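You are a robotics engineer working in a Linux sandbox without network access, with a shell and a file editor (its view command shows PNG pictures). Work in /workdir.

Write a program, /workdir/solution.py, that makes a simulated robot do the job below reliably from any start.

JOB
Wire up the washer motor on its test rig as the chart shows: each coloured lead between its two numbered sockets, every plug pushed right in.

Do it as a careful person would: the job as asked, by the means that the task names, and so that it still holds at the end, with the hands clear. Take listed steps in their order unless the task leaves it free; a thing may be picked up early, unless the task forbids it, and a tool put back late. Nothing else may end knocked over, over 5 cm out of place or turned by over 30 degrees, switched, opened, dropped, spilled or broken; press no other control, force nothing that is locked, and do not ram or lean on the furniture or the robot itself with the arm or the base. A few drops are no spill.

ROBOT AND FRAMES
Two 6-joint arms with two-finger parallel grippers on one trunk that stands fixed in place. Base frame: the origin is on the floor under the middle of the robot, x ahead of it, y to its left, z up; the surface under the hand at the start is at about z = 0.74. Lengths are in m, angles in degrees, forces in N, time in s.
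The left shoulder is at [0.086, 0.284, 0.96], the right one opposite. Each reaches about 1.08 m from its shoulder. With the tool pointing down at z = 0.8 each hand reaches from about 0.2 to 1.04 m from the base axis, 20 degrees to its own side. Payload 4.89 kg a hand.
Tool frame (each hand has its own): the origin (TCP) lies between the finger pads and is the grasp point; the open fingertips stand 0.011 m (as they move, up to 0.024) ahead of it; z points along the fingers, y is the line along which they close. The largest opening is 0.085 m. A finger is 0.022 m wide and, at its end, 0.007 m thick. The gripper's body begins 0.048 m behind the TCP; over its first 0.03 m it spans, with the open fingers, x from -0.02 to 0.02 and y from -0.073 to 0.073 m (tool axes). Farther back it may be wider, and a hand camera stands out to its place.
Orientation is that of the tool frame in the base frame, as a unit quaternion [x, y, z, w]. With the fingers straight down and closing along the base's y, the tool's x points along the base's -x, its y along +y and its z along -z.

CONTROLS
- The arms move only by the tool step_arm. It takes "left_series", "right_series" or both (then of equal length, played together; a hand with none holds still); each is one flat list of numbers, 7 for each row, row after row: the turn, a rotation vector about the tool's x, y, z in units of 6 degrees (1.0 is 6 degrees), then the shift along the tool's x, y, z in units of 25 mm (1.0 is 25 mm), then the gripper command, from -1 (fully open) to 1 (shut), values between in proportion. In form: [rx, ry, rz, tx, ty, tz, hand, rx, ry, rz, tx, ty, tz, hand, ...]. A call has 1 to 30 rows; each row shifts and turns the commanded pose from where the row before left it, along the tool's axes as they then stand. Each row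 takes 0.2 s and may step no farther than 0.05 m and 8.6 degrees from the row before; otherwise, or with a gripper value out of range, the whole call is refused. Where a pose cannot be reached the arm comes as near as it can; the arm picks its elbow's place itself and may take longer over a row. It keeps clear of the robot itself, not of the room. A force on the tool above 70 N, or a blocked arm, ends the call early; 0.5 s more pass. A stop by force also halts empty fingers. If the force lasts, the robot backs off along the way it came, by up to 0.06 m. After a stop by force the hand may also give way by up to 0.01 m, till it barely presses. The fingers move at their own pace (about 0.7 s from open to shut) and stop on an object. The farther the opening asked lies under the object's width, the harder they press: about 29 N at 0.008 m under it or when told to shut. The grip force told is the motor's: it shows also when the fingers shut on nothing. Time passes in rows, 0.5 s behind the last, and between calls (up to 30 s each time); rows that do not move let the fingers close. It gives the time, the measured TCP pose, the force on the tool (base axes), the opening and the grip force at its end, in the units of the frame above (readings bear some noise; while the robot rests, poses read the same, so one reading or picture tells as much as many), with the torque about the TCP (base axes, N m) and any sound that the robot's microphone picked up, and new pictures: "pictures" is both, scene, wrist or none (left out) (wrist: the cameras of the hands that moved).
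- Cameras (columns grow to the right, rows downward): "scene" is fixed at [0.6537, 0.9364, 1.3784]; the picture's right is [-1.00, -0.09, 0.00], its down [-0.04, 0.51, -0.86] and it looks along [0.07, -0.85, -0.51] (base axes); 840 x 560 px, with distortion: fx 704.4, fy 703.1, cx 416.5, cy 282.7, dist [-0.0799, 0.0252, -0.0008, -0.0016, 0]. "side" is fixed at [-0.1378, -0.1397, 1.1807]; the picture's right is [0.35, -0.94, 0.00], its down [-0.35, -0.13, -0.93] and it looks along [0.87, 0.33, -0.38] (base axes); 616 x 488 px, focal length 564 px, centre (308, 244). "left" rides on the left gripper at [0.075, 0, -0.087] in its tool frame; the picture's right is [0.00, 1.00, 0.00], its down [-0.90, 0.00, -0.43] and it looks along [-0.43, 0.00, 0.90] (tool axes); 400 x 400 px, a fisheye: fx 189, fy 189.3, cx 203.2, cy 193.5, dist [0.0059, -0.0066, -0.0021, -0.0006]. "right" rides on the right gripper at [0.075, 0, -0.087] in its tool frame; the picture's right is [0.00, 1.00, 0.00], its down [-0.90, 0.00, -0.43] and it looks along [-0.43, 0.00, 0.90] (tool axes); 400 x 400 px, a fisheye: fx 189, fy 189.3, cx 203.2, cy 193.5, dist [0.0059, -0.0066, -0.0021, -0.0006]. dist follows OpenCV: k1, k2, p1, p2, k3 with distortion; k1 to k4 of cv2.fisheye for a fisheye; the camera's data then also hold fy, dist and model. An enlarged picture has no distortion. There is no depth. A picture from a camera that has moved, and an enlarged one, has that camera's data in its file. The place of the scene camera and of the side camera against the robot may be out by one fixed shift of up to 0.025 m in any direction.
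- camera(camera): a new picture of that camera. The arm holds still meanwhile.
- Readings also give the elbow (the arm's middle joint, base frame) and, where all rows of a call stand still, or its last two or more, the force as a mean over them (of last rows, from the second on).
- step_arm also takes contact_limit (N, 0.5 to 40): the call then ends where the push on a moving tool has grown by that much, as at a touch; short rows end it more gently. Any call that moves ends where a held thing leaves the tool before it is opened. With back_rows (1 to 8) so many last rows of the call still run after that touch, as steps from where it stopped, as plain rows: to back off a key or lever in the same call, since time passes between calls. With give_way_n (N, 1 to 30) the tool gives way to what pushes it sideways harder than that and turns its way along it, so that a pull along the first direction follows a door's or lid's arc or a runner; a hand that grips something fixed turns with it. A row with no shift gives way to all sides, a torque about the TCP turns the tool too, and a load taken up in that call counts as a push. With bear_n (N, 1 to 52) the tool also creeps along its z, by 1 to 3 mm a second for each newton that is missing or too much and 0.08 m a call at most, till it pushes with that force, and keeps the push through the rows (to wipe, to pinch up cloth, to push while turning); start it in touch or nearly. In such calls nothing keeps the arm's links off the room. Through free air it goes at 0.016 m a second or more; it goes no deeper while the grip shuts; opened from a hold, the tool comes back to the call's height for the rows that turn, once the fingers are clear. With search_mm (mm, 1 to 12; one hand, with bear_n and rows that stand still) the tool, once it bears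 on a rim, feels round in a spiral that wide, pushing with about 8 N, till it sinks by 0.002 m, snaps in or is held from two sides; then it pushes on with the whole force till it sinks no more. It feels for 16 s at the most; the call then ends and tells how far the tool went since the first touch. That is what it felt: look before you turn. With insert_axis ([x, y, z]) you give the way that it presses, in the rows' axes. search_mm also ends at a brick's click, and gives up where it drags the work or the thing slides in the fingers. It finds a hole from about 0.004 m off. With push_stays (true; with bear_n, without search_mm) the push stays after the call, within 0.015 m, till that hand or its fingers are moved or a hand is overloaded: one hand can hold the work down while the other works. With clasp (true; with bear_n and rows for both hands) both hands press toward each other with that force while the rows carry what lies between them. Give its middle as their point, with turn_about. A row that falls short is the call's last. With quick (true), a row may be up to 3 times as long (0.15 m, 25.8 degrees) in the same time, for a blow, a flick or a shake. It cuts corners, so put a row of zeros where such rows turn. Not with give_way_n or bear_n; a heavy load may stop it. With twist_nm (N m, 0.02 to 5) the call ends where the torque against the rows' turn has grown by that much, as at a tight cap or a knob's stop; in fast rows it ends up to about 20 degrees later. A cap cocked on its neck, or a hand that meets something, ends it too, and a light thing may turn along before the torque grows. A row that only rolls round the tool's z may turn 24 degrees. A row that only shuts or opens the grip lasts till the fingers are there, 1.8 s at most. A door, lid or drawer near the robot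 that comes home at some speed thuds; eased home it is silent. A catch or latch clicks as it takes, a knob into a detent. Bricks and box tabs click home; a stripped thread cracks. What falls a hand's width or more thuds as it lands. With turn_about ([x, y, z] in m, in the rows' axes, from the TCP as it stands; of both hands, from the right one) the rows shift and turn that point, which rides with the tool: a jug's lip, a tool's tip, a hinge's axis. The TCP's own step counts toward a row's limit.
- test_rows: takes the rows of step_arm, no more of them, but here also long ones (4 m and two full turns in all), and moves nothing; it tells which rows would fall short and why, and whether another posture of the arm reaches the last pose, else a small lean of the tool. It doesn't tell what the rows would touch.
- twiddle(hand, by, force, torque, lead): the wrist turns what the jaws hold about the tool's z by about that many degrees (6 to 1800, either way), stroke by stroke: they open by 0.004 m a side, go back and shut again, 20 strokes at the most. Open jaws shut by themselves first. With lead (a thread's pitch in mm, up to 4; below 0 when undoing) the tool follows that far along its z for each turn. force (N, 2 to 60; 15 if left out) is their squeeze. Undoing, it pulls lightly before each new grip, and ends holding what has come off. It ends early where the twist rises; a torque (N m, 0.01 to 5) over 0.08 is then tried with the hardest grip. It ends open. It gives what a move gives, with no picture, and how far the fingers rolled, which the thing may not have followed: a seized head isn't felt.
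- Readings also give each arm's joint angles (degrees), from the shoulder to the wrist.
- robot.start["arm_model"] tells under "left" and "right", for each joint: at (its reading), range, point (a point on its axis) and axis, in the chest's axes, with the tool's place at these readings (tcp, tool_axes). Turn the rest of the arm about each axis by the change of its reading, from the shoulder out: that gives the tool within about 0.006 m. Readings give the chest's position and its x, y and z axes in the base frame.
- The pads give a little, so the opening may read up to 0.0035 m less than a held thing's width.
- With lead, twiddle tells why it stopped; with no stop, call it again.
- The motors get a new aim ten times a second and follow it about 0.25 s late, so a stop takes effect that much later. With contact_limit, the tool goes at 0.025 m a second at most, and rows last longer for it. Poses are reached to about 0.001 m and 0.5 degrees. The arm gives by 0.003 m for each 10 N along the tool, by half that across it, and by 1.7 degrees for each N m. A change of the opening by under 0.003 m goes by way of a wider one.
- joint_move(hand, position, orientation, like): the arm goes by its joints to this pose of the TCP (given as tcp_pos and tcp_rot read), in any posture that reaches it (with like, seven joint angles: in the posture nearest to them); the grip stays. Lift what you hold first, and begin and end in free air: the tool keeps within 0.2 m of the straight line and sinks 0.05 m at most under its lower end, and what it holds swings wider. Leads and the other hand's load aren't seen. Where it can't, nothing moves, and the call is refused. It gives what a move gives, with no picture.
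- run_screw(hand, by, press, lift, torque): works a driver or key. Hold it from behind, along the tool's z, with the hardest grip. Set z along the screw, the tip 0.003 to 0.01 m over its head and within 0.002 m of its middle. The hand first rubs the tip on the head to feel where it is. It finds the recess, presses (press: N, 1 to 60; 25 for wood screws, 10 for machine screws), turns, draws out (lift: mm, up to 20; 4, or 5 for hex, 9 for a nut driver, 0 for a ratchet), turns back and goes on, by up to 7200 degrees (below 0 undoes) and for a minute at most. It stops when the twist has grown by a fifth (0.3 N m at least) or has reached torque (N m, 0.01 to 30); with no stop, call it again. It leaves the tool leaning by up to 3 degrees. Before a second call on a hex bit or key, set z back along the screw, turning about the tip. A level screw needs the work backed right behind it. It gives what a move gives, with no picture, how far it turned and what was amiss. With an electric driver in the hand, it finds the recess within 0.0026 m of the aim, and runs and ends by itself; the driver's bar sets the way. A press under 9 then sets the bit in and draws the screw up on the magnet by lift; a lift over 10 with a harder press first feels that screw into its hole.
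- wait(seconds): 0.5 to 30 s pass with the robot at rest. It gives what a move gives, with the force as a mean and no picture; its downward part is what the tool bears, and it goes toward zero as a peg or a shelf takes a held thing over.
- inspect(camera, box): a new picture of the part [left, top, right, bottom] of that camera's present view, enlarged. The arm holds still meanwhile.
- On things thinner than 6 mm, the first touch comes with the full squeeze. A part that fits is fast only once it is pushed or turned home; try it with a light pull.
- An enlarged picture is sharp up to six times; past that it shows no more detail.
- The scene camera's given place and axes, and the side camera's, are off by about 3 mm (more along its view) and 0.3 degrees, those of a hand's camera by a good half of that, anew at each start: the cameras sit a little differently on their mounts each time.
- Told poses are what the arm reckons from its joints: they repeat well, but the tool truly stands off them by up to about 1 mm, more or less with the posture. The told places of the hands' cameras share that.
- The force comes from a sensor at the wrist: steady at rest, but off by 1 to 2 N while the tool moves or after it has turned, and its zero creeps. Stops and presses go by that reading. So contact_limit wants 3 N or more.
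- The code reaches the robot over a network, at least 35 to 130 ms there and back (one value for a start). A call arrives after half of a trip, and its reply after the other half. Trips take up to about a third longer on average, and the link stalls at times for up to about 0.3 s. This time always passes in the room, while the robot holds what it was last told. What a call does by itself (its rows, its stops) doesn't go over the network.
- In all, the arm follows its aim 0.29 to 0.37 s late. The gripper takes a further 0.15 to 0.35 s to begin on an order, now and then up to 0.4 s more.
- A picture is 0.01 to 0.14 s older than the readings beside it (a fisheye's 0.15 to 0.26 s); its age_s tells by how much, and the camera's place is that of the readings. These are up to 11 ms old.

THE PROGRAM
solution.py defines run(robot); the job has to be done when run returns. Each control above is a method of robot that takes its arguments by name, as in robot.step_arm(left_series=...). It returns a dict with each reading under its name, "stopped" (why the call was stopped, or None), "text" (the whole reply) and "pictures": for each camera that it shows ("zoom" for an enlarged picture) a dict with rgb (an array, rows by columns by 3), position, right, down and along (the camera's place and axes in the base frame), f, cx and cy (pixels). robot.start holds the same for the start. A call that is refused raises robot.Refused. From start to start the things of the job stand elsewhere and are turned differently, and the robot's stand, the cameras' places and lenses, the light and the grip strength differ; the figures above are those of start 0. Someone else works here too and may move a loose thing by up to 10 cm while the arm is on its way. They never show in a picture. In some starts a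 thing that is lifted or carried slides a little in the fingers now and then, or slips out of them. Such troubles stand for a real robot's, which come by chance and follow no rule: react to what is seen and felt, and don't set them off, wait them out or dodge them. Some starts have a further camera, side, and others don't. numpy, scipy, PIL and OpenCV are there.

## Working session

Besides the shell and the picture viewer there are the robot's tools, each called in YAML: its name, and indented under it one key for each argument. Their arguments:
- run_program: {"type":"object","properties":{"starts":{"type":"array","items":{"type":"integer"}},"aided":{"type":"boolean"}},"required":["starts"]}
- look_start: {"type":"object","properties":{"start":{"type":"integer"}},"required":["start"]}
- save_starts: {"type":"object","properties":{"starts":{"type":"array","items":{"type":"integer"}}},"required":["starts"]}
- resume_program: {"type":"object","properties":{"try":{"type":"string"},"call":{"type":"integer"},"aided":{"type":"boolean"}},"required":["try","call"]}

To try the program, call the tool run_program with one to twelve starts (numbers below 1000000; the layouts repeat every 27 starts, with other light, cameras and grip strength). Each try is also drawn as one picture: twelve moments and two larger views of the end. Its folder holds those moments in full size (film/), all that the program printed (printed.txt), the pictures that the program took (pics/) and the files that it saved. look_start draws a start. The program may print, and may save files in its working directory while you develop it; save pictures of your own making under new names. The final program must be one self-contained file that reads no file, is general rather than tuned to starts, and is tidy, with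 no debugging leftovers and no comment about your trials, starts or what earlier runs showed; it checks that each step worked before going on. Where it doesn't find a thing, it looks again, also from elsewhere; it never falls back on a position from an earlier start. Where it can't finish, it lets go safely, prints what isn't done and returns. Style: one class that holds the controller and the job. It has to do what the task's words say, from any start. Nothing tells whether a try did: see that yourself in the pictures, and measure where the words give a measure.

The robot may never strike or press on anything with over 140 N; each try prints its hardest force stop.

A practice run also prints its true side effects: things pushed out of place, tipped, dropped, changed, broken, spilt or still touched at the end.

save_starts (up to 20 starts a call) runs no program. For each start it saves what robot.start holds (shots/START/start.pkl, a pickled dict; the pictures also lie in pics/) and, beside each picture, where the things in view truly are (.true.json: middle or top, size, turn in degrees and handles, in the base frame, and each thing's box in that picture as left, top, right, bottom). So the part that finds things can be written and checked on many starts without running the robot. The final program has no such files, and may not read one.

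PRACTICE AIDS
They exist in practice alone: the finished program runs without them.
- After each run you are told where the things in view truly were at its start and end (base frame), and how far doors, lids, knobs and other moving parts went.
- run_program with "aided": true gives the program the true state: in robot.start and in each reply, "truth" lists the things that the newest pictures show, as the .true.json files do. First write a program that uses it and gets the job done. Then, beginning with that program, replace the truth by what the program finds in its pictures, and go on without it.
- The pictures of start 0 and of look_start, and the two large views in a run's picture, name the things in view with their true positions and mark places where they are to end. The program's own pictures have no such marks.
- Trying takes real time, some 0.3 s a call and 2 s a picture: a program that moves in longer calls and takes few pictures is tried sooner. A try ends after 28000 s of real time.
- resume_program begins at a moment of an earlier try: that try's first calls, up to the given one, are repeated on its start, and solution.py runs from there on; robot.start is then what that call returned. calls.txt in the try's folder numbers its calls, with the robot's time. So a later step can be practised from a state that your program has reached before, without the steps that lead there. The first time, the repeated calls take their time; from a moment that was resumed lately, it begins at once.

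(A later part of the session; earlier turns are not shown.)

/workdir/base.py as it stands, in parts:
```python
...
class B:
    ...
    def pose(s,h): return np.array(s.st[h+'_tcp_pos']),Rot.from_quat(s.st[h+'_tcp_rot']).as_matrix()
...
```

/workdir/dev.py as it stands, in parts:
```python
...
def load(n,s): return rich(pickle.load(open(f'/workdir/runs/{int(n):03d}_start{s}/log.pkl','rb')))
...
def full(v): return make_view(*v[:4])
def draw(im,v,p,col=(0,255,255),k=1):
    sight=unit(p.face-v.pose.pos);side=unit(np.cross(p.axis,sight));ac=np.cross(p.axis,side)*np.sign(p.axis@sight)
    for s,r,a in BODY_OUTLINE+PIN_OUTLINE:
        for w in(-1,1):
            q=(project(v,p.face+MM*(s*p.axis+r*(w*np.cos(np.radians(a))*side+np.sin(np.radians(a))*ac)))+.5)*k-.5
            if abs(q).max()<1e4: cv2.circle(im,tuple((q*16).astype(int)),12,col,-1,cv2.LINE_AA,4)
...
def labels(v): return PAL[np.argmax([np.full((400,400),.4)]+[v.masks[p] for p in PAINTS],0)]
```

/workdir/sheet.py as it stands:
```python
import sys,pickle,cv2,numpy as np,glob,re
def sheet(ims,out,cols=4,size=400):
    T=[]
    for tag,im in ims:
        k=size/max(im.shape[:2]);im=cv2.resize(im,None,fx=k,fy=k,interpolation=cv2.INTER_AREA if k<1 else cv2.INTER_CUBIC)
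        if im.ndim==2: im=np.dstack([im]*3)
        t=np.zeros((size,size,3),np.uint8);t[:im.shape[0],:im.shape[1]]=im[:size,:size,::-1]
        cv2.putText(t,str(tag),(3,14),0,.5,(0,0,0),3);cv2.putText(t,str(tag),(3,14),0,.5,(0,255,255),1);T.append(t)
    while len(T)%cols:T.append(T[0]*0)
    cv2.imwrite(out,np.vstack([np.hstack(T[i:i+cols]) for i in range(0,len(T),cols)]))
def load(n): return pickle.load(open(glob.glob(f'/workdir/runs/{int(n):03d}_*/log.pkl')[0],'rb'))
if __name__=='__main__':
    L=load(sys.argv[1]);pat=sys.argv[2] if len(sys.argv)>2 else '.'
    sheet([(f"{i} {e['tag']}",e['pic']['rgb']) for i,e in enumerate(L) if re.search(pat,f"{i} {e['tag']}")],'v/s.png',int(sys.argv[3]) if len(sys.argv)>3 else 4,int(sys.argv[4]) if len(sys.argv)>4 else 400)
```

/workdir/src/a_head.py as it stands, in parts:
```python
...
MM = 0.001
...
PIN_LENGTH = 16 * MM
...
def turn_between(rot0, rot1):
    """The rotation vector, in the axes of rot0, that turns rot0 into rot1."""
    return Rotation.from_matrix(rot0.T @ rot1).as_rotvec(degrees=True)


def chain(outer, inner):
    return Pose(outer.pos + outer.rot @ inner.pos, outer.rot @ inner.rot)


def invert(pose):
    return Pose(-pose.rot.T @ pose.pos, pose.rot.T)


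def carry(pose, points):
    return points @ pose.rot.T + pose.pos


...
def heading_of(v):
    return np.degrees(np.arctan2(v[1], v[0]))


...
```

run_program:
  starts: [17]

```text
start 17: the program ran to its end; ended at 1083 s after 630 calls; force stops 0; side effects: none; picture: runs/008_start17/film.png
truly, at the start (base frame, m): green lead middle [0.677, 0.25, 0.743]; green plug middle [0.766, 0.233, 0.746], turned -114.0 degrees; green plug middle [0.748, 0.195, 0.746], turned -114.0 degrees; black lead middle [0.845, 0.449, 0.743]; black plug middle [0.92, 0.4, 0.746], turned -137.0 degrees; black plug middle [0.89, 0.371, 0.746], turned -137.0 degrees; white lead middle [0.668, 0.174, 0.743]; white plug middle [0.749, 0.136, 0.746], turned -128.0 degrees; white plug middle [0.723, 0.103, 0.746], turned -128.0 degrees; red lead middle [0.797, 0.283, 0.743]; red plug middle [0.881, 0.251, 0.746], turned -125.0 degrees; red plug middle [0.857, 0.216, 0.746], turned -125.0 degrees; blue lead middle [0.412, -0.183, 0.743]; blue plug middle [0.501, -0.199, 0.746], turned -114.0 degrees; blue plug middle [0.484, -0.238, 0.746], turned -114.0 degrees; orange lead middle [0.54, -0.026, 0.743]
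truly, at the end (base frame, m): green lead middle [0.846, 0.269, 0.754]; green plug middle [0.941, 0.205, 0.78], turned -135.0 degrees; green plug middle [0.758, 0.194, 0.746], turned 145.0 degrees; black lead middle [0.797, 0.182, 0.767]; black plug middle [0.886, 0.15, 0.78], turned -136.0 degrees; black plug middle [0.83, 0.094, 0.78], turned -135.0 degrees; white lead middle [0.775, 0.159, 0.766]; white plug middle [0.863, 0.127, 0.78], turned -135.0 degrees; white plug middle [0.808, 0.072, 0.78], turned -135.0 degrees; red lead middle [0.697, 0.079, 0.762]; red plug middle [0.785, 0.049, 0.78], turned -136.0 degrees; red plug middle [0.73, -0.006, 0.78], turned -135.0 degrees; blue lead middle [0.547, -0.053, 0.762]; blue plug middle [0.49, -0.151, 0.747], turned -32.0 degrees; blue plug middle [0.652, -0.084, 0.78], turned -135.0 degrees; orange lead middle [0.634, 0.017, 0.761]
```

```bash
cd /workdir && cut -c1-200 runs/008_start17/printed.txt | head -70; echo ...; grep -E 'STEP|SETBACK|REAL|CRASH' runs/008_start17/printed.txt | cut -c1-150
```

```text
[26] calibrated [-2.8  2.5  0.8] [ 1.4 -1.2 -2.2] 16 0.07222526257501043
[33] off aim [-2.3  0.2 -0.2] [-0.   0.  -0.1] [-0.2  0.   0.4] [ 0.1 -0.8 -0.6] [-4.3, 46.7, 0.0, 28.4, 75.2, 90.0, -49.2]
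[35] STEP orange -> 10 [ -33.3 -426.1    5.5] score 0.95 cost -0.03 loose 16+0 t 55.4
[36] off aim [ 2.  -0.7 -0.2] [-0.1  0.1  0.1] [-0.1 -0.4  0.1] [-0.4  1.   0. ] [16.1, 39.3, 0.0, 81.0, 117.4, 60.7, -23.9]
[42]   plug [ -33.3 -425.7    5.7] head 0 pitch -0 score 0.99 cost 0.28 clutter 0.28 open 0.018000000000000002 in hand [-14.5   0.   25.7] tilt 15
[44]   hover [-0.4  0.2  0.3] 1.00
[45]   down [-0.1  0.1 -0.2] [ 1.8  1.1 -0.1]
[46]   shut 0.0116 [ 1.6  1.4 -0.7]
[48]   held [ 0.5 -0.7  0.5] [ 0.  -0.3  0.3] 0.93 [-1.2 -0.6  1.6] [ 0.  -0.1  0. ] 0.92
[50]   held [-0.3  0.1 -0.2] [-0.  -0.1 -0.4] 0.96 [-0.8  0.2  0. ] [-0.  0.  0.] 0.95
[52]   enter [-12.6  -0.4  -0.2] [ 0.5 -0.9  0.1]
[54]   push [ 0.1 -0.4  0.1] [-8.1 -0.6  1.5] True
[55]   push [ 0.2 -0.4  0.2] [-12.7  -2.    2.7] True
[56]   push [ 0.2 -0.3  0.3] [-20.   -2.3   3.7] True
[64] off aim [-2.6  1.7 -0.9] [ 0.1 -0.3 -0.1] [-0.2 -0.2  0.4] [ 0.7 -0.4 -1.2] [6.8, 25.4, 0.0, 63.5, 89.1, 89.8, -38.0]
[68] STEP orange -> 11 [ -38.4 -465.6    5.5] score 0.85 cost -1.00 loose 15+1 t 113.4
[74]   plug [ -37.9 -465.9    5.6] head -41 pitch -1 score 0.98 cost 0.00 clutter 0.00 open 0.018000000000000002 in hand [-14.5   0.   25.7] tilt 14
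[76]   hover [-0.3  0.7  0.3] 1.00
[77]   down [ 1.   0.6 -0.4] [-0.8  0.8  1.3]
[78]   shut 0.0116 [-0.6  0.8  1.6]
[80]   held [-0.   0.6  0.6] [0.  0.  0.3] 0.94 [-2.1  1.   1.9] [ 0.4  0.4 -0.1] 0.94
[82]   held [-0.2 -0.9  0. ] [-0.  -0.1 -0.1] 0.94 [-1.  -0.8  0.5] [-0.   0.  -0.1] 0.93
[84]   enter [-11.   -0.1   0.3] [-3.6 -4.   1.6]
[86]   push [ 0.5 -0.1  0.4] [-15.2  -5.2   6.1] True
[90] off aim [ 2.6 -0.9 -0.7] [-0.   0.  -0.6] [-0.2 -0.6  0.4] [ 0.8  1.  -0.1] [40.6, 16.3, 0.0, 75.9, 92.2, 90.0, -3.9]
[95] off aim [ 1.6 -2.2  0.2] [0.  0.  0.4] [-0.2 -0.2  0.4] [0.9 0.5 0.4] [7.2, 26.4, 0.0, 61.8, 88.2, 90.0, -38.2]
[99] STEP yellow -> 13 [-246.4 -554.6    5.5] score 0.83 cost -0.25 loose 14+2 t 168.2
[105]   plug [-246.6 -554.5    5.4] head 27 pitch -1 score 0.97 cost 0.61 clutter 0.61 open 0.018000000000000002 in hand [-14.5  -0.   25.7] tilt 14
[105]   SETBACK there is no room for the fingers
[114] STEP purple -> 16 [-185.3 -320.5    5.5] score 0.98 cost -0.15 loose 14+2 t 193.3
[120]   plug [-184.6 -319.8    5.8] head 1 pitch -1 score 1.00 cost 0.06 clutter 0.06 open 0.018000000000000002 in hand [-14.5   0.   25.7] tilt 14
[122]   hover [ 0.2  0.2 -0.1] 1.00
[123]    text: stopped in row 11 (left hand): the force on the tool changed by as much as was asked; the commanded pose now lies on the row's line, as far along as the tool got
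[123]   down [-0.7  0.2 -0.6] [ 0.2 -0.9 -1.1]
[124]   shut 0.0116 [ 0.1 -1.1 -1.2]
[126]   held [ 0.5 -0.1  0.3] [0.  0.2 0.5] 0.92 [ 3.3 -0.1 -1.8] [0.  0.2 1.5] 0.93
[128]   held [ 0.7  0.1 -0.3] [-0.   0.   1.5] 0.86 [ 3.4  0.1 -2.3] [-0.  -0.1  1.6] 0.86
[130]   enter [-11.8   0.2   0.6] [-0.5 -0.2  3.3]
[132]   push [0.4 0.2 0.3] [-7.7  0.4  5.2] True
[133]   push [0.6 0.2 0.4] [-14.6   0.9   5.4] True
[144] STEP purple -> 14 [-188.9 -417.2    5.5] score 0.80 cost -1.00 loose 13+3 t 246.2
[150]   plug [-189.3 -416.2    5.8] head 101 pitch -1 score 0.99 cost 0.00 clutter 0.00 open 0.018000000000000002 in hand [-14.5   0.   25.7] tilt 14
[152]   hover [ 0.1  0.2 -0.1] 0.99
[153]   down [-0.2  0.7  0.1] [-2.1 -1.5 -1.1]
[154]   shut 0.0116 [-2.  -1.8 -0.6]
[156]   held [ 0.6 -1.1 -0.2] [-0.3 -0.1 -0.1] 0.96 [ 2.7 -1.1 -1.7] [-0.3 -0.   0.2] 0.96
[159]   held [1.3 1.2 0.5] [-0.  -0.1  1.9] 0.88 [ 2.8  1.2 -0.7] [-0.   0.1  2.1] 0.88
[161]   enter [-14.    0.2  -0.2] [-6.  -0.2  1.5]
[164]   held [ 0.4 -0.1 -0. ] [-0.  -0.  -0.6] 0.87 [ 2.2 -0.2 -1.7] [ 0.  -0.2  0.2] 0.86
[166]   enter [-12.    0.    0.1] [-0.2  0.1  1.8]
[168]   push [0.5 0.2 0.3] [-7.8  0.9  4.1] True
[169]   push [0.6 0.3 0.4] [-12.    0.6   4.8] True
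[170]   push [0.8 0.2 0.4] [-18.5   0.4   6.8] True
[181] STEP yellow -> 15 [-227.7 -592.     5.5] score 0.81 cost -0.13 loose 12+4 t 310.4
[187]   plug [-227.6 -592.2    5.3] head 27 pitch -1 score 0.97 cost 0.64 clutter 0.64 open 0.018000000000000002 in hand [-14.5   0.   25.7] tilt 14
[187]   SETBACK there is no room for the fingers
[196] STEP white -> 4 [ -88.4 -182.     5.5] score 0.98 cost 0.47 loose 12+4 t 336.3
[202]   plug [ -87.4 -182.7    5.8] head 7 pitch -1 score 1.04 cost 0.06 clutter 0.06 open 0.018000000000000002 in hand [-14.5   0.   25.7] tilt 14
[204]   hover [-0.1  0.5  0.3] 0.92
[205]   down [ 0.1 -0.7 -0.4] [2.8 0.6 1.6]
[206]   shut 0.0116 [2.3 0.6 1.1]
[208]   held [ 0.4 -0.5 -0. ] [ 0.  -0.3  1.2] 0.82 [ 1.4 -0.4 -0.5] [ 0.  -0.2  0.7] 0.79
[210]   held [0.3 0.3 0.2] [-0.   0.1 -0.6] 0.79 [ 3.7  0.5 -2. ] [-0.1  0.1 -2.4] 0.84
[212]   enter [-12.4  -0.9  -0.1] [-0.1  0.   0.4]
[214]   push [-0.1 -0.1 -1.6] [-9.6  0.3 -0.3] False
[215]   push [ 1.9  0.1 -1.7] [-7.4  2.  -0.4] False
[216]   push [ 3.3  0.  -1.5] [-6.6  1.8 -0.9] True
[217]   push [ 4.   0.1 -1.4] [-10.7   0.3  -0.5] True
[228] STEP white -> 6 [ -81.3 -226.6    5.5] score 1.01 cost -1.00 loose 11+5 t 389.5
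[234]   plug [ -81.3 -226.5    6.3] head -42 pitch -1 score 1.02 cost 0.00 clutter 0.00 open 0.018000000000000002 in hand [-14.5   0.   25.7] tilt 14
...
[35] STEP orange -> 10 [ -33.3 -426.1    5.5] score 0.95 cost -0.03 loose 16+0 t 55.4
[68] STEP orange -> 11 [ -38.4 -465.6    5.5] score 0.85 cost -1.00 loose 15+1 t 113.4
[99] STEP yellow -> 13 [-246.4 -554.6    5.5] score 0.83 cost -0.25 loose 14+2 t 168.2
[105]   SETBACK there is no room for the fingers
[114] STEP purple -> 16 [-185.3 -320.5    5.5] score 0.98 cost -0.15 loose 14+2 t 193.3
[144] STEP purple -> 14 [-188.9 -417.2    5.5] score 0.80 cost -1.00 loose 13+3 t 246.2
[181] STEP yellow -> 15 [-227.7 -592.     5.5] score 0.81 cost -0.13 loose 12+4 t 310.4
[187]   SETBACK there is no room for the fingers
[196] STEP white -> 4 [ -88.4 -182.     5.5] score 0.98 cost 0.47 loose 12+4 t 336.3
[228] STEP white -> 6 [ -81.3 -226.6    5.5] score 1.01 cost -1.00 loose 11+5 t 389.5
[260] STEP red -> 9 [-68.  -49.7   5.5] score 0.93 cost -0.07 loose 10+6 t 443.9
[292] STEP green -> 1 [-144.3 -111.6    5.5] score 0.87 cost -1.00 loose 8+7 t 499.9
[323] STEP green -> 2 [-137.1 -137.1    5.5] score 0.47 cost -1.00 loose 8+8 t 553.0
[329]   SETBACK there is no room for the fingers
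[338] STEP red -> 7 [-68.4 -94.9   5.5] score 0.88 cost -1.00 loose 8+8 t 578.2
[370] STEP black -> 5 [-157.2   80.6    5.5] score 0.78 cost -0.16 loose 6+9 t 633.8
[403] STEP black -> 3 [-177.7  -26.4    5.5] score 0.76 cost -1.00 loose 6+10 t 692.8
[409]   SETBACK there is no room for the fingers
[418] STEP blue -> 8 [ -27.5 -593.6    5.5] score 0.93 cost -0.03 loose 6+10 t 717.8
[424]   SETBACK there is no room for the fingers
[434] STEP blue -> 12 [ -11.3 -633.     5.5] score 0.96 cost 0.09 loose 6+10 t 742.6
[468] STEP blue -> 8 [ -72.2 -574.9    5.5] score 0.92 cost -1.00 loose 5+11 t 803.5
[474]   SETBACK there is no room for the fingers
[483] STEP green -> 2 [-132.1 -147.4    5.5] score 0.59 cost -1.00 loose 5+11 t 827.7
[494]   SETBACK stopped in row 5 (left hand): the held thing left the tool; the commanded pose is now the measured one
[505] STEP black -> 3 [-178.8  -25.1    5.5] score 0.80 cost -1.00 loose 5+11 t 867.3
[547] STEP blue -> 8 [ -72.1 -574.6    5.5] score 0.89 cost -1.00 loose 4+12 t 934.0
[557]   SETBACK the fingers missed the plug
[568] STEP yellow -> 13 [-246.  -554.2    5.5] score 0.78 cost -0.10 loose 4+12 t 969.4
[598] STEP yellow -> 15 [-216.9 -584.8    5.5] score 0.90 cost -1.00 loose 3+13 t 1024.0
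REAL 816.1999685764313 CPU 57.048250020999994
```

View /workdir/runs/008_start17/film.png

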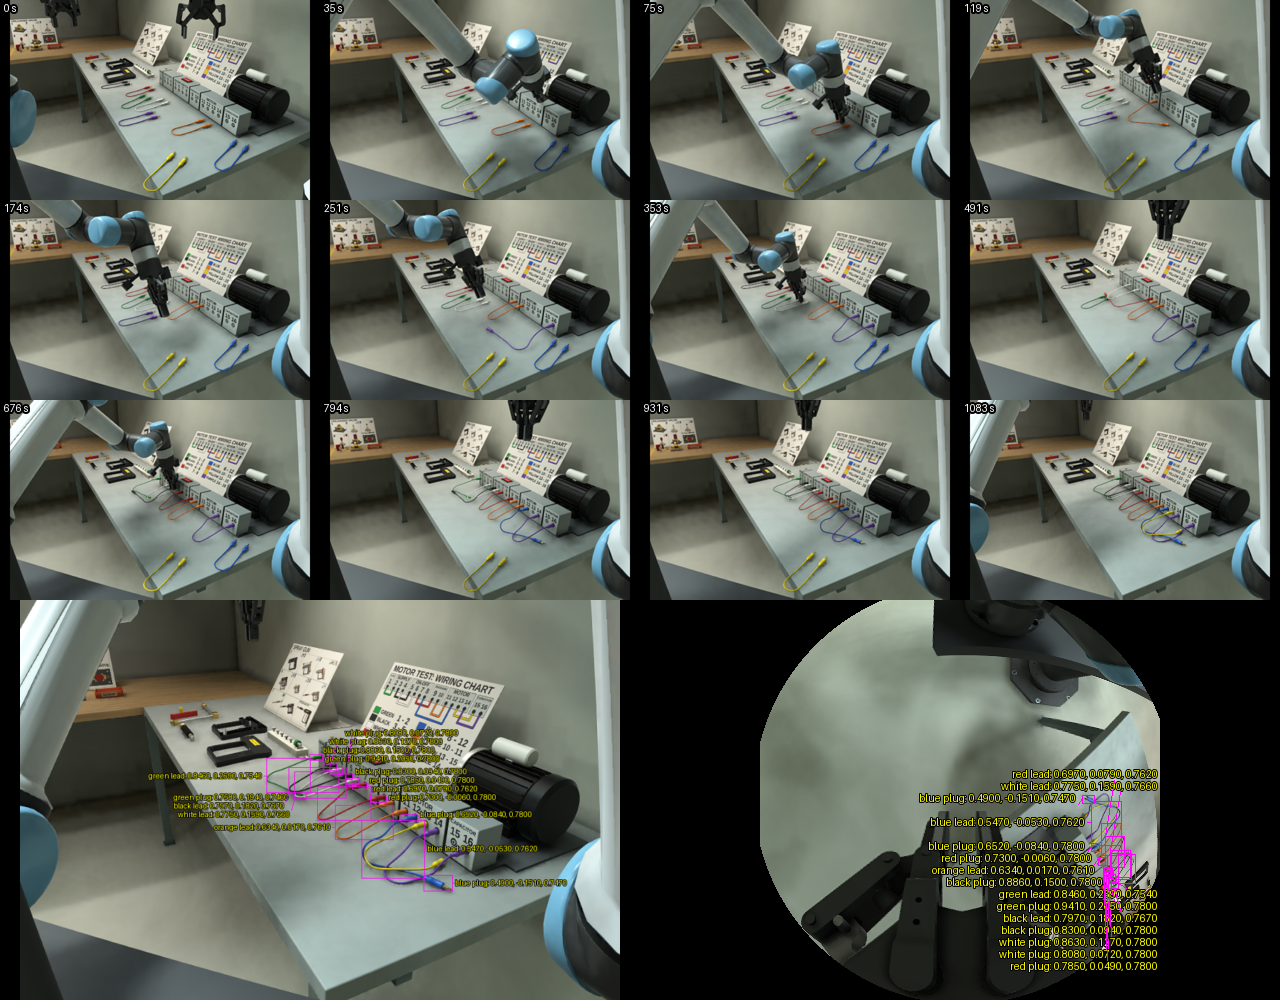

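```bash
cd /workdir; grep -v 'off aim' runs/008_start17/printed.txt | awk -F'[][]' '$2>=292 && $2<=330 || $2>=403 && $2<=425 || $2>=468 && $2<=566' | cut -c1-170
cat > show.py <<'E'
# show.py RUN START lo hi [tags] [cols] [size] : pictures logged between two calls
from dev import *
def pics(L,lo,hi,tags,lab=False):
    ims=[]
    for e in L:
        t,c=e[:2]
        if not(lo<=c<=hi and re.search(tags,t)): continue
        V=e[2] if isinstance(e[2],list) else [e[2]]
        if not isinstance(V[0],View): continue
        P=[p for x in e[3:] for p in (x if isinstance(x,list) else [x]) if isinstance(p,Plug)]
        for v in V:
            im=v.rgb.copy()
            for i,p in enumerate(P): draw(im,v,p,[(255,0,255),(0,255,255),(255,255,0)][i%3] if t in('held','hover') else (0,255,255))
            ims.append((f'{c} {t}',im))
            if lab: ims.append(('',labels(full(v))))
    return ims
if __name__=='__main__':
    a=sys.argv;L=load(a[1],a[2]);ims=[]
    for r in a[3].split(','):
        lo,hi=(r.split('-')*2)[:2];ims+=pics(L,int(lo),int(hi),a[4] if len(a)>4 else '.','lab' in a)
    sheet(ims,'v/s.png',int(a[5]) if len(a)>5 else 5,int(a[6]) if len(a)>6 else 380)
E
python3 show.py 8 17 105,329,409,424,489,553 examine 6 300 lab
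```

```text
[292] STEP green -> 1 [-144.3 -111.6    5.5] score 0.87 cost -1.00 loose 8+7 t 499.9
[298]   plug [-144.8 -112.3    6. ] head 8 pitch 0 score 0.90 cost 0.25 clutter 0.10 open 0.018000000000000002 in hand [-17.4   0.   26.5] tilt 15
[300]   hover [-1.4  0.5 -0.1] 0.74
[301]    text: stopped in row 11 (left hand): the force on the tool changed by as much as was asked; the commanded pose now lies on the row's line, as far along as the to
[301]   down [ 0.7  0.  -0.2] [-0.4 -1.2  0.8]
[302]   shut 0.0116 [-0.9 -1.9  1.4]
[304]   held [ 0.8 -0.1 -0.2] [-0.1  0.6  0.4] 0.64 [ 3.5 -0.1 -2.2] [-0.1  0.6  2. ] 0.66
[306]   held [ 0.4  0.2 -0.4] [-0.  -0.4 -0.5] 0.91 [ 1.2  0.2 -0.9] [-0.  -0.4 -0.6] 0.91
[308]   enter [-12.1   0.6  -0.4] [-0.3  1.6  0.2]
[310]   push [ 0.9  0.4 -0. ] [-7.1  1.3  1.4] True
[311]   push [ 0.9  0.4 -0. ] [-9.7  1.1  1.9] True
[312]   push [1.  0.4 0.1] [-14.5  -0.6   2.3] True
[323] STEP green -> 2 [-137.1 -137.1    5.5] score 0.47 cost -1.00 loose 8+8 t 553.0
[329]   plug [-135.1 -145.9    6. ] head -75 pitch -2 score 0.91 cost 2.58 clutter 1.68 open 0.018000000000000002 in hand [-18.2   0.   35. ] tilt 28
[329]   SETBACK there is no room for the fingers
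[403] STEP black -> 3 [-177.7  -26.4    5.5] score 0.76 cost -1.00 loose 6+10 t 692.8
[409]   plug [-177.7  -25.7    6.5] head 95 pitch -1 score 0.94 cost 1.67 clutter 1.52 open 0.018000000000000002 in hand [-17.4   0.   26.5] tilt 14
[409]   SETBACK there is no room for the fingers
[418] STEP blue -> 8 [ -27.5 -593.6    5.5] score 0.93 cost -0.03 loose 6+10 t 717.8
[424]   plug [ -26.2 -593.6    5.5] head 21 pitch -1 score 0.99 cost 0.62 clutter 0.62 open 0.018000000000000002 in hand [-14.5   0.   25.7] tilt 14
[424]   SETBACK there is no room for the fingers
[468] STEP blue -> 8 [ -72.2 -574.9    5.5] score 0.92 cost -1.00 loose 5+11 t 803.5
[474]   plug [ -71.8 -574.4    5.7] head -66 pitch -0 score 0.96 cost 2.69 clutter 2.34 open 0.0155 in hand [-14.8   0.   23.5] tilt 10
[474]   SETBACK there is no room for the fingers
[483] STEP green -> 2 [-132.1 -147.4    5.5] score 0.59 cost -1.00 loose 5+11 t 827.7
[489]   plug [-132.3 -145.1    6.9] head -78 pitch -2 score 0.93 cost 2.88 clutter 1.98 open 0.018000000000000002 in hand [-18.2   0.   35. ] tilt 28
[491]   hover [0.2 1.1 0.4] 0.79
[492]   down [ 0.7 -0.3  0.1] [3.7 1.1 1.7]
[493]   shut 0.0084 [3.2 1.2 5.9]
[494]    text: stopped in row 5 (left hand): the held thing left the tool; the commanded pose is now the measured one
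[494]   SETBACK stopped in row 5 (left hand): the held thing left the tool; the commanded pose is now the measured one
[505] STEP black -> 3 [-178.8  -25.1    5.5] score 0.80 cost -1.00 loose 5+11 t 867.3
[512]   plug [-178.1  -25.7    6.5] head 96 pitch -1 score 0.94 cost 1.21 clutter 1.21 open 0.018000000000000002 in hand [-14.5   0.   25.7] tilt 14
[514]   hover [ 0.4 -0.6 -0.2] 0.93
[515]   down [ 0.2  0.1 -0.4] [-2.  -2.8 -0.2]
[516]   shut 0.0116 [-2.  -3.1  0.1]
[518]   held [ 0.5 -1.5 -0.7] [0.7 0.1 0.2] 0.85 [ 2.4 -1.5 -2. ] [0.6 0.1 0.7] 0.86
[520]   held [0.5 1.2 0.5] [-0.   1.2  0.3] 0.96 [ 3.6  1.4 -1.7] [-0.   0.7  0.9] 0.95
[522]   enter [-15.2   0.5  -0.4] [-9.8 -1.4  3.2]
[525]   held [ 0.8 -0.2 -0.1] [-0.  -0.  -0.7] 0.96 [ 2.  -0.1 -1.1] [ 0.  -0.4  0.3] 0.95
[527]   enter [-14.3   0.1  -0.3] [-7.9  0.8  2.7]
[530]   held [ 0.4  0.  -0.6] [-0.   0.2  0.7] 0.95 [ 3.7  0.  -2.8] [-0.   0.2  2.3] 0.96
[532]   enter [-12.2   0.2  -0.5] [-0.4  0.9  2.5]
[534]   push [0.1 0.1 0.1] [-8.  -0.9  3.8] True
[535]   push [0.3 0.1 0.2] [-14.6  -2.    4.8] True
[547] STEP blue -> 8 [ -72.1 -574.6    5.5] score 0.89 cost -1.00 loose 4+12 t 934.0
[553]   plug [ -71.7 -574.4    5.6] head -66 pitch 0 score 0.96 cost 2.81 clutter 2.46 open 0.0155 in hand [-14.8   0.   23.5] tilt 10
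[555]   hover [0.2 0.8 0.2] 0.89
[556]    text: stopped in row 9 (left hand): the force on the tool changed by as much as was asked; the commanded pose now lies on the row's line, as far along as the too
[556]   down [-0.1  2.   8.3] [3.  0.9 1.9]
[557]   shut 0.0 [2.8 1.5 6.7]
[557]   SETBACK the fingers missed the plug
```

View /workdir/v/s.png

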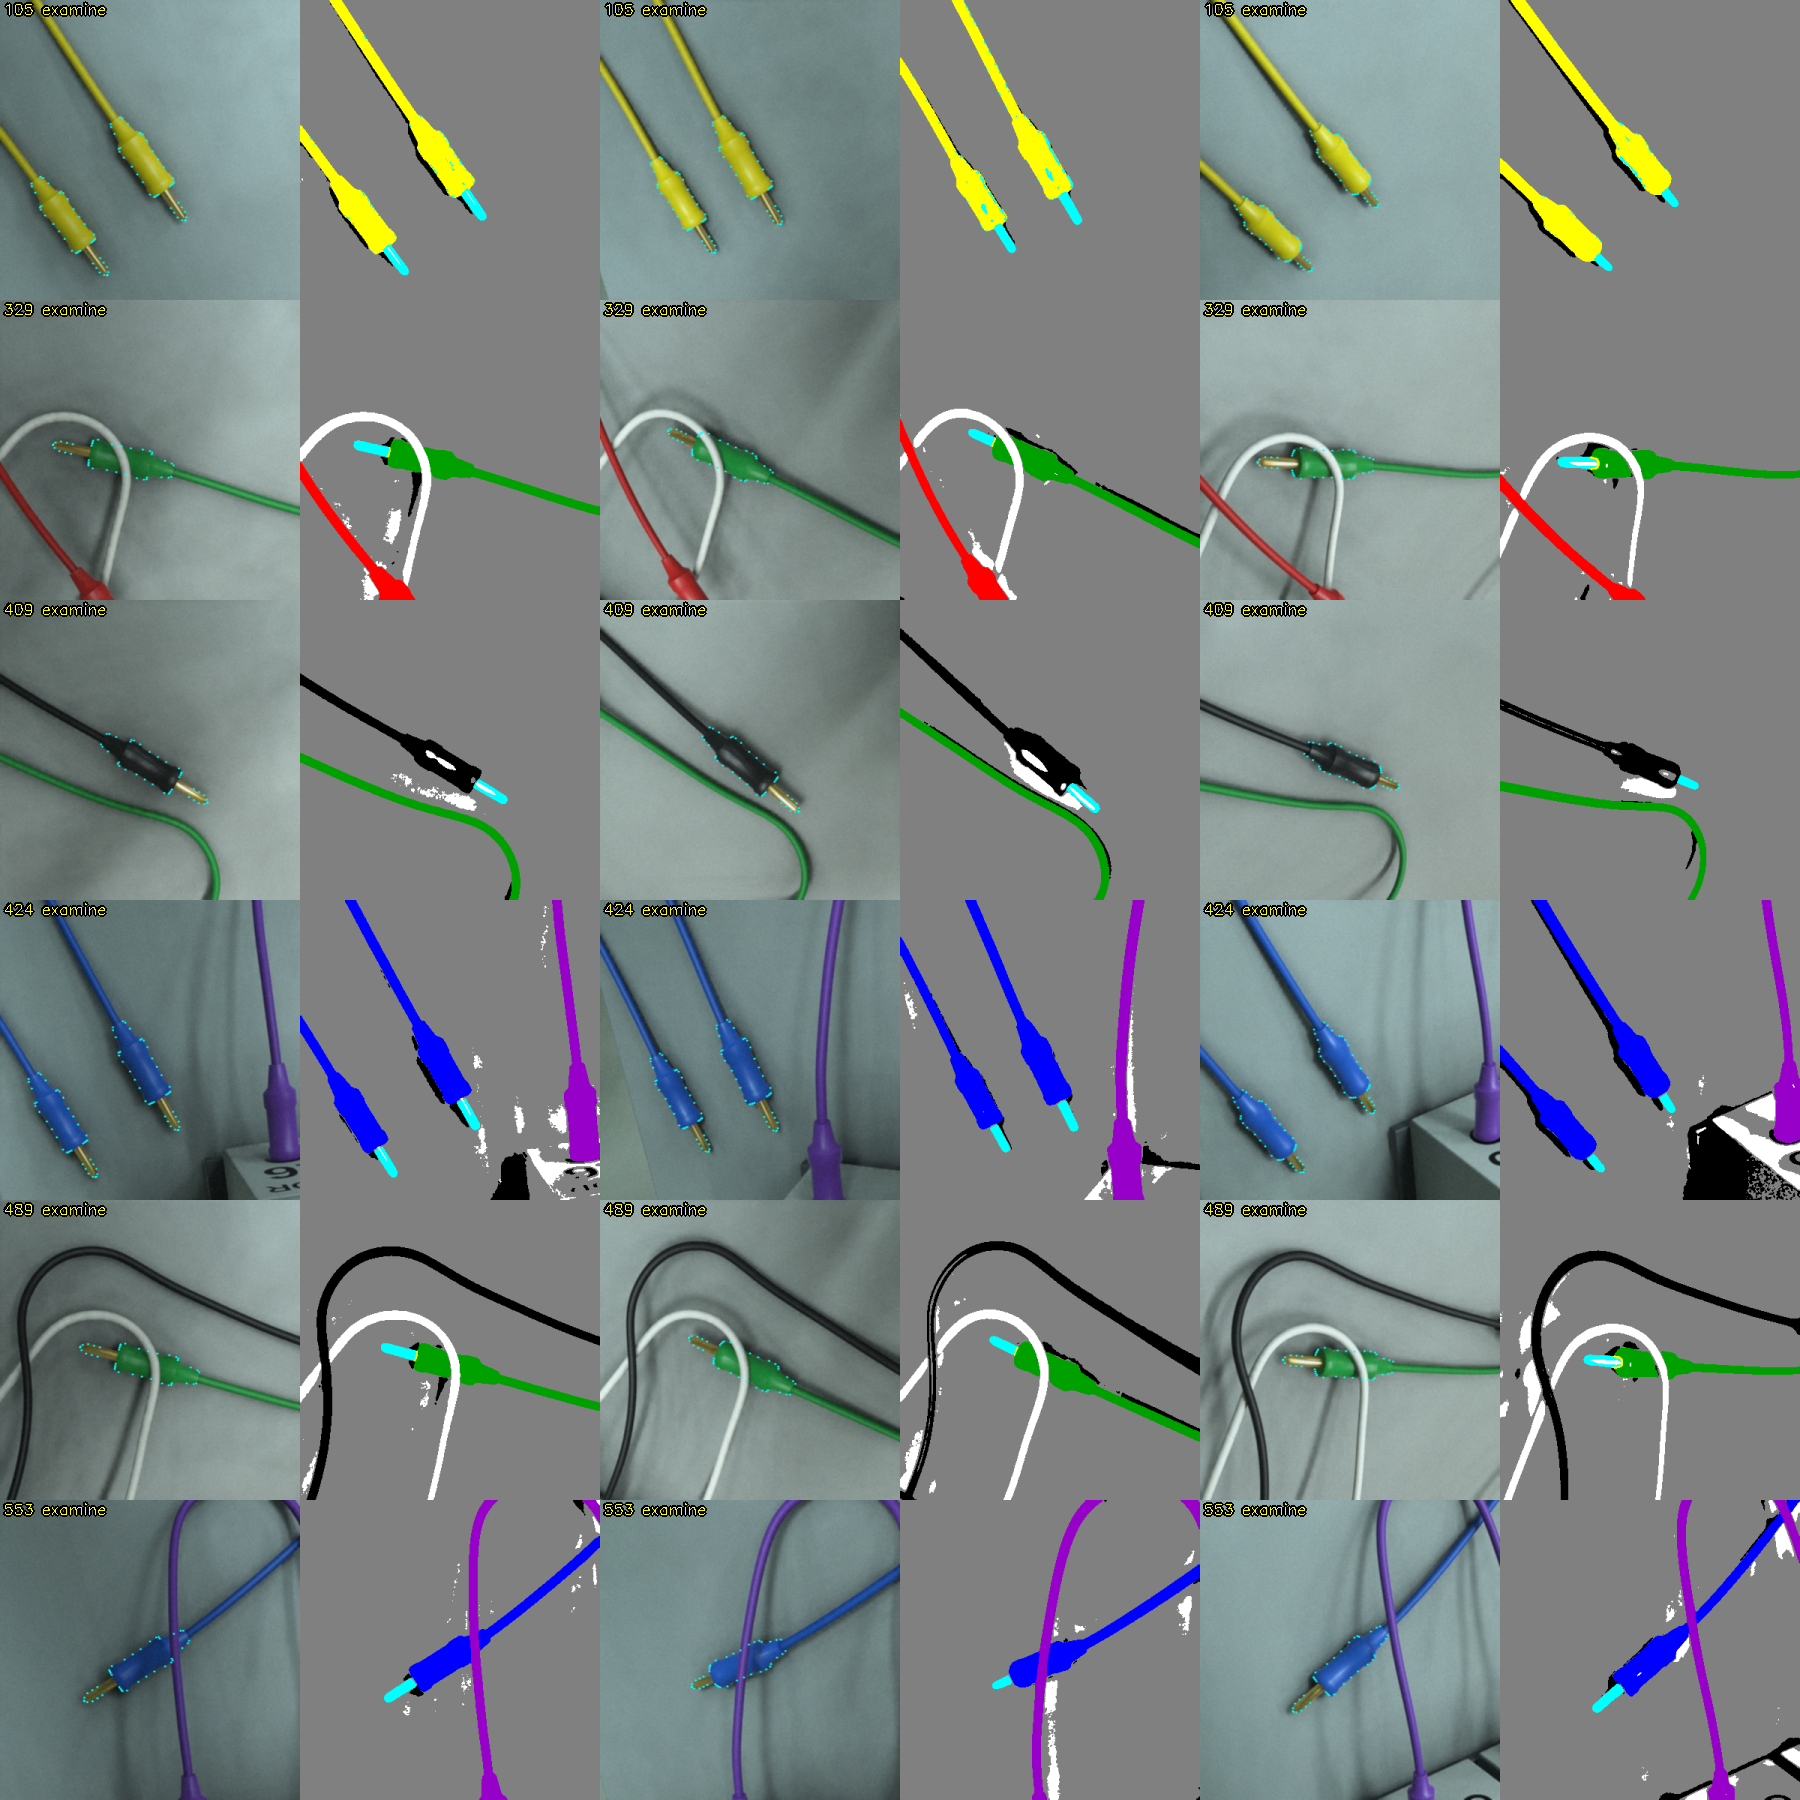

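```bash
cd /workdir && python3 show.py 8 17 152-168,208-213,514-533 'held|enter|hover' 6 320; python3 - <<'E'
import re
L=[l.split() for l in open('/workdir/runs/008_start17/calls.txt')]
from collections import Counter
print(Counter(l[3] for l in L))
E
```

```text
Counter({'step_arm': 395, 'inspect': 235})
```

View /workdir/v/s.png

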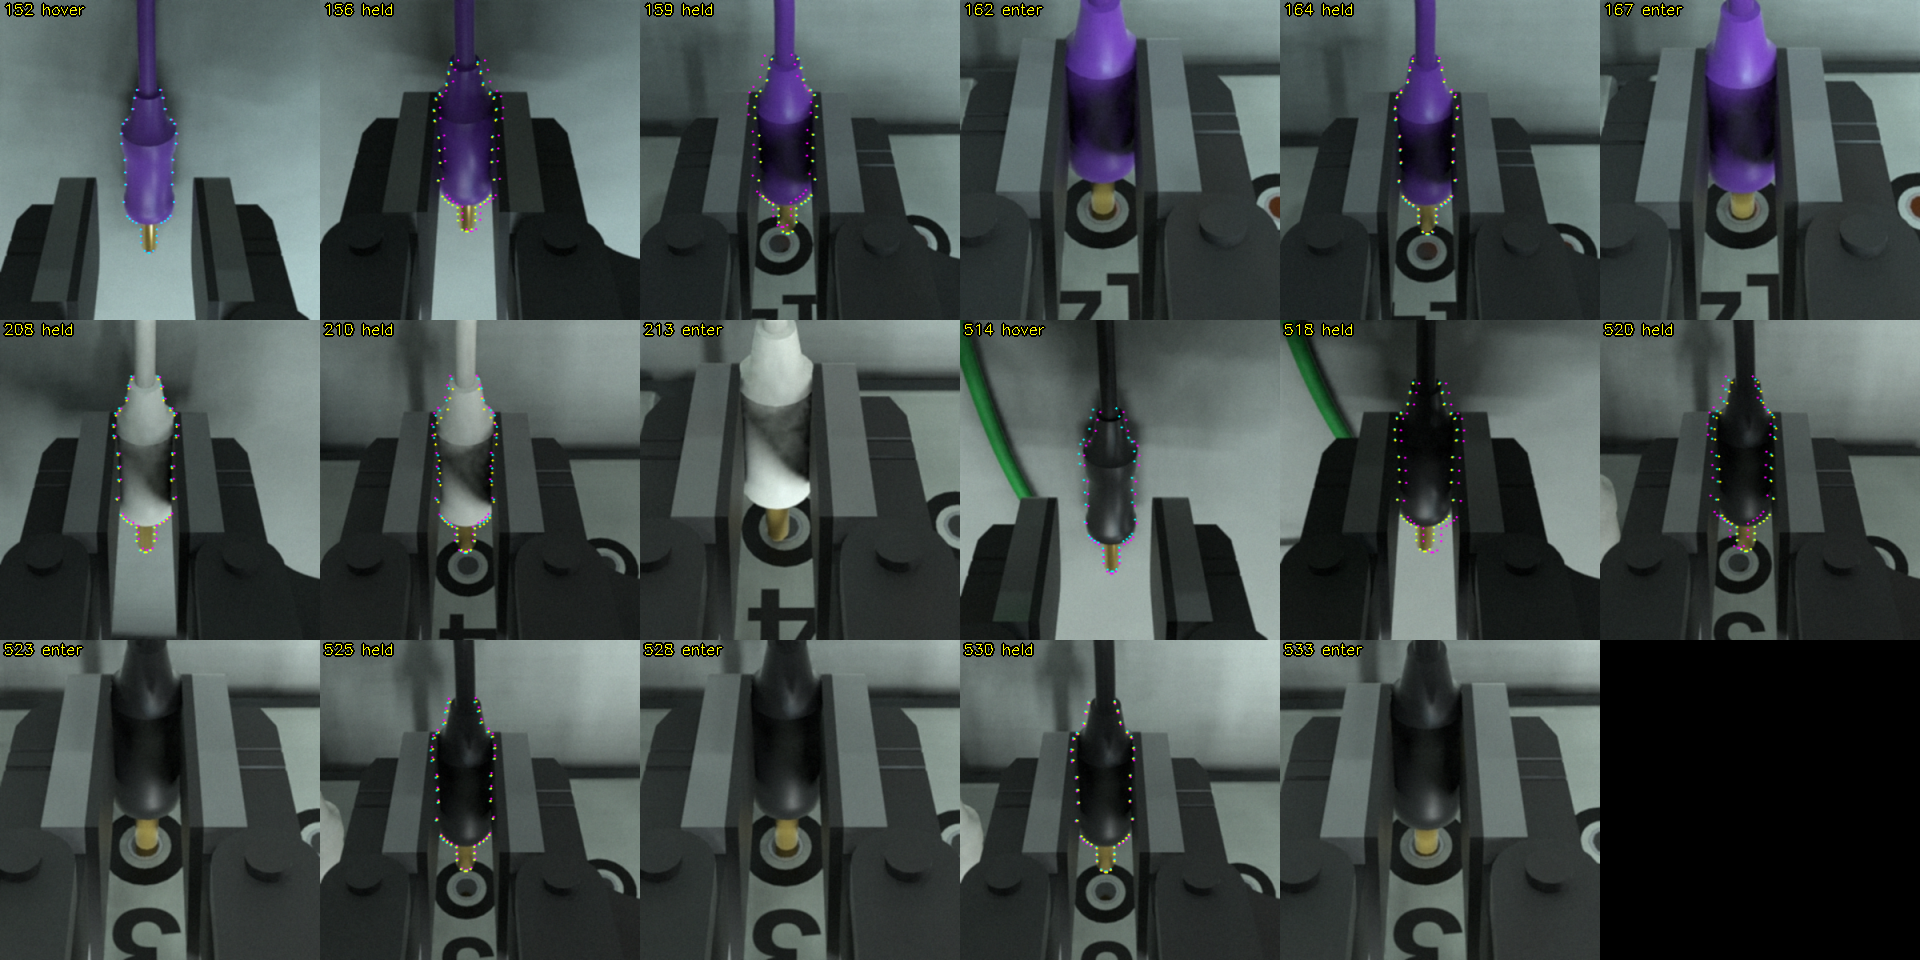

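```bash
cd /workdir && python3 - <<'E'
from dev import *
np.set_printoptions(precision=2)
L=load(7,17)
C=[o for t,o in L if t=='cal'];T=[o for t,o in L if t=='tool']
for v,t in zip(C,T):
    c=chain(invert(t),v.pose);print(c.pos/MM,turn_between(chain(invert(T[0]),C[0].pose).rot,c.rot),v.f,v.centre, heading_of(-t.rot[:,0]))
L=load(8,17)
for e in L:
    if e[0]=='held':
        v=e[2];print(e[1],e[3].colour,[(carry(invert(v.pose),p.face+PIN_LENGTH*p.axis)/MM) for p in e[3:5]],(v.pose.rot.T@e[4].axis)*57.3,v.f,v.centre,round(heading_of(e[3].axis)))
E
cat runs/008_start17/pics/157_zoom.json 2>/dev/null || ls runs/008_start17/pics | sed -n 120,130p
```

```text
[ 73.91  -0.3  -86.23] [0. 0. 0.] 653.1 [200.7 246. ] -0.22969929518370238
[ 73.9    0.41 -86.21] [ 0.01 -0.03 -0.06] 511.9 [202.2 237.1] -29.938692203928667
[ 73.91  -0.27 -86.2 ] [-0.03  0.    0.02] 449.4 [200.4 234. ] 0.16229195048987133
[ 74.27  -1.   -86.54] [ 0.04 -0.03 -0.07] 511.9 [198.8 238.4] 30.10999549242863
[ 74.11  -0.53 -86.2 ] [ 0.04  0.02 -0.15] 506.7 [200.5 239.9] 13.790974854784265
[ 73.93   0.41 -86.83] [-0.06 -0.03  0.01] 511.9 [202.2 237.1] -35.00248801597636
[ 73.47  -0.56 -86.49] [-0.01  0.05 -0.02] 511.9 [202.2 238.6] 0.03380925528144919
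[ 74.35  -1.31 -86.49] [ 0.02 -0.02 -0.04] 507.6 [200.5 238.2] 35.06924482435395
[ 73.76  -0.32 -86.52] [ 0.01 -0.08 -0.01] 507.1 [203.8 240.1] -13.4518079155087
[ 73.93   0.71 -86.37] [ 0.07 -0.05 -0.08] 511.9 [202.2 238.6] -30.00582157287223
[ 73.89  -0.79 -86.56] [-0.05 -0.02 -0.08] 506.7 [200.5 239.9] 20.110448758507214
48 orange [array([ -1.11,  44.4 , 152.19]), array([ -1.89,  45.13, 152.03])] [-0.39 43.59 37.19] 835.9 [190.9  34.6] 0
50 orange [array([ -2.14,  45.37, 151.91]), array([ -2.02,  44.89, 151.95])] [-0.54 43.35 37.47] 835.9 [190.9  34.6] 0
80 orange [array([ -2.36,  44.85, 151.53]), array([ -1.76,  45.31, 150.95])] [-0.04 43.99 36.72] 835.9 [190.9  34.6] -41
82 orange [array([ -0.86,  45.19, 150.76]), array([ -1.79,  45.05, 150.64])] [-0.08 43.92 36.81] 835.9 [190.9  34.6] 0
126 purple [array([ -1.43,  45.54, 152.03]), array([ -1.45,  46.23, 152.05])] [ 0.03 43.87 36.86] 835.9 [190.9  34.6] 1
128 purple [array([ -1.49,  46.1 , 152.06]), array([ -1.36,  46.7 , 152.4 ])] [ 0.05 44.82 35.7 ] 835.9 [190.9  34.6] 0
156 purple [array([ -0.4 ,  45.63, 153.09]), array([ -1.4 ,  45.94, 153.66])] [ 0.15 43.58 37.21] 835.9 [190.9  34.6] 102
159 purple [array([ -2.44,  44.61, 152.7 ]), array([ -1.25,  46.27, 152.8 ])] [ 0.15 44.79 35.74] 835.9 [190.9  34.6] 0
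164 purple [array([ -1.07,  46.2 , 152.61]), array([ -1.21,  46.39, 153.02])] [ 0.17 44.36 36.27] 835.9 [190.9  34.6] 0
208 white [array([ -1.22,  45.11, 152.02]), array([ -1.85,  45.64, 152.05])] [-0.38 44.56 36.03] 835.9 [190.9  34.6] 6
210 white [array([ -2.07,  45.57, 152.15]), array([ -1.71,  45.82, 152.37])] [-0.33 44.18 36.48] 835.9 [190.9  34.6] 0
240 white [array([ -2.45,  45.15, 152.53]), array([ -1.25,  45.41, 152.08])] [ 0.32 44.65 35.91] 835.9 [190.9  34.6] -42
242 white [array([ -0.07,  45.44, 151.93]), array([ -1.13,  45.79, 152.4 ])] [ 0.4  45.23 35.18] 835.9 [190.9  34.6] 0
273 red [array([ -1.29,  44.36, 151.62]), array([ -1.71,  44.7 , 152.11])] [ 0.14 42.9  37.99] 835.9 [190.9  34.6] 10
276 red [array([ -1.95,  44.96, 152.18]), array([ -1.98,  44.76, 152.06])] [-0.49 43.41 37.4 ] 835.9 [190.9  34.6] 0
304 green [array([ -1.24,  46.42, 153.84]), array([ -1.15,  46.96, 154.37])] [ 0.5  43.82 36.92] 835.9 [190.9  34.6] 8
306 green [array([ -1.5 ,  47.13, 154.17]), array([ -1.41,  47.09, 154.81])] [ 0.24 43.51 37.29] 835.9 [190.9  34.6] 0
351 red [array([ -0.3 ,  45.83, 151.97]), array([ -1.34,  43.05, 153.93])] [-0.23 41.41 39.6 ] 835.9 [190.9  34.6] 64
353 red [array([ -2.27,  42.29, 153.13]), array([ -1.47,  42.85, 152.58])] [-0.07 42.34 38.61] 835.9 [190.9  34.6] 0
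383 black [array([ -1.41,  43.81, 152.26]), array([ -1.55,  44.33, 152.39])] [-0.47 43.26 37.57] 835.9 [190.9  34.6] -1
385 black [array([ -1.58,  44.5 , 152.43]), array([ -1.5 ,  44.39, 152.56])] [-0.38 43.25 37.58] 835.9 [190.9  34.6] 0
446 blue [array([ -0.91,  41.77, 156.43]), array([ -1.25,  42.9 , 155.99])] [ 0.43 42.09 38.87] 835.9 [190.9  34.6] 21
449 blue [array([ -1.77,  42.72, 156.01]), array([ -1.3 ,  43.35, 156.64])] [ 0.43 42.03 38.94] 835.9 [190.9  34.6] 0
518 black [array([ -0.17,  45.93, 153.14]), array([ -1.87,  45.92, 153.91])] [-0.76 43.52 37.26] 835.9 [190.9  34.6] 96
520 black [array([ -3.22,  44.84, 152.77]), array([ -1.66,  45.59, 152.68])] [ 0.35 43.78 36.96] 835.9 [190.9  34.6] 0
525 black [array([ -1.49,  45.26, 152.63]), array([ -1.7 ,  45.69, 153.34])] [ 0.44 43.28 37.55] 835.9 [190.9  34.6] 0
530 black [array([ -1.75,  45.94, 153.51]), array([ -1.64,  45.98, 154.06])] [ 0.51 43.77 36.98] 835.9 [190.9  34.6] 0
580 yellow [array([ -0.84,  44.03, 152.59]), array([ -1.35,  44.36, 152.53])] [ 0.31 43.88 36.85] 835.9 [190.9  34.6] 27
582 yellow [array([ -1.84,  44.29, 152.65]), array([ -1.34,  44.57, 152.42])] [ 0.11 44.07 36.62] 835.9 [190.9  34.6] 0
611 yellow [array([ -3.47,  46.45, 152.32]), array([ -2.1 ,  46.21, 153.49])] [-0.89 43.46 37.33] 835.9 [190.9  34.6] -118
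614 yellow [array([  0.09,  46.81, 158.68]), array([ -1.95,  47.97, 158.17])] [-0.67 45.37 34.99] 835.9 [190.9  34.6] 0
171_zoom.png
173_zoom.json
173_zoom.png
176_zoom.json
176_zoom.png
178_zoom.json
178_zoom.png
180_zoom.json
180_zoom.png
182_zoom.json
182_zoom.png
```

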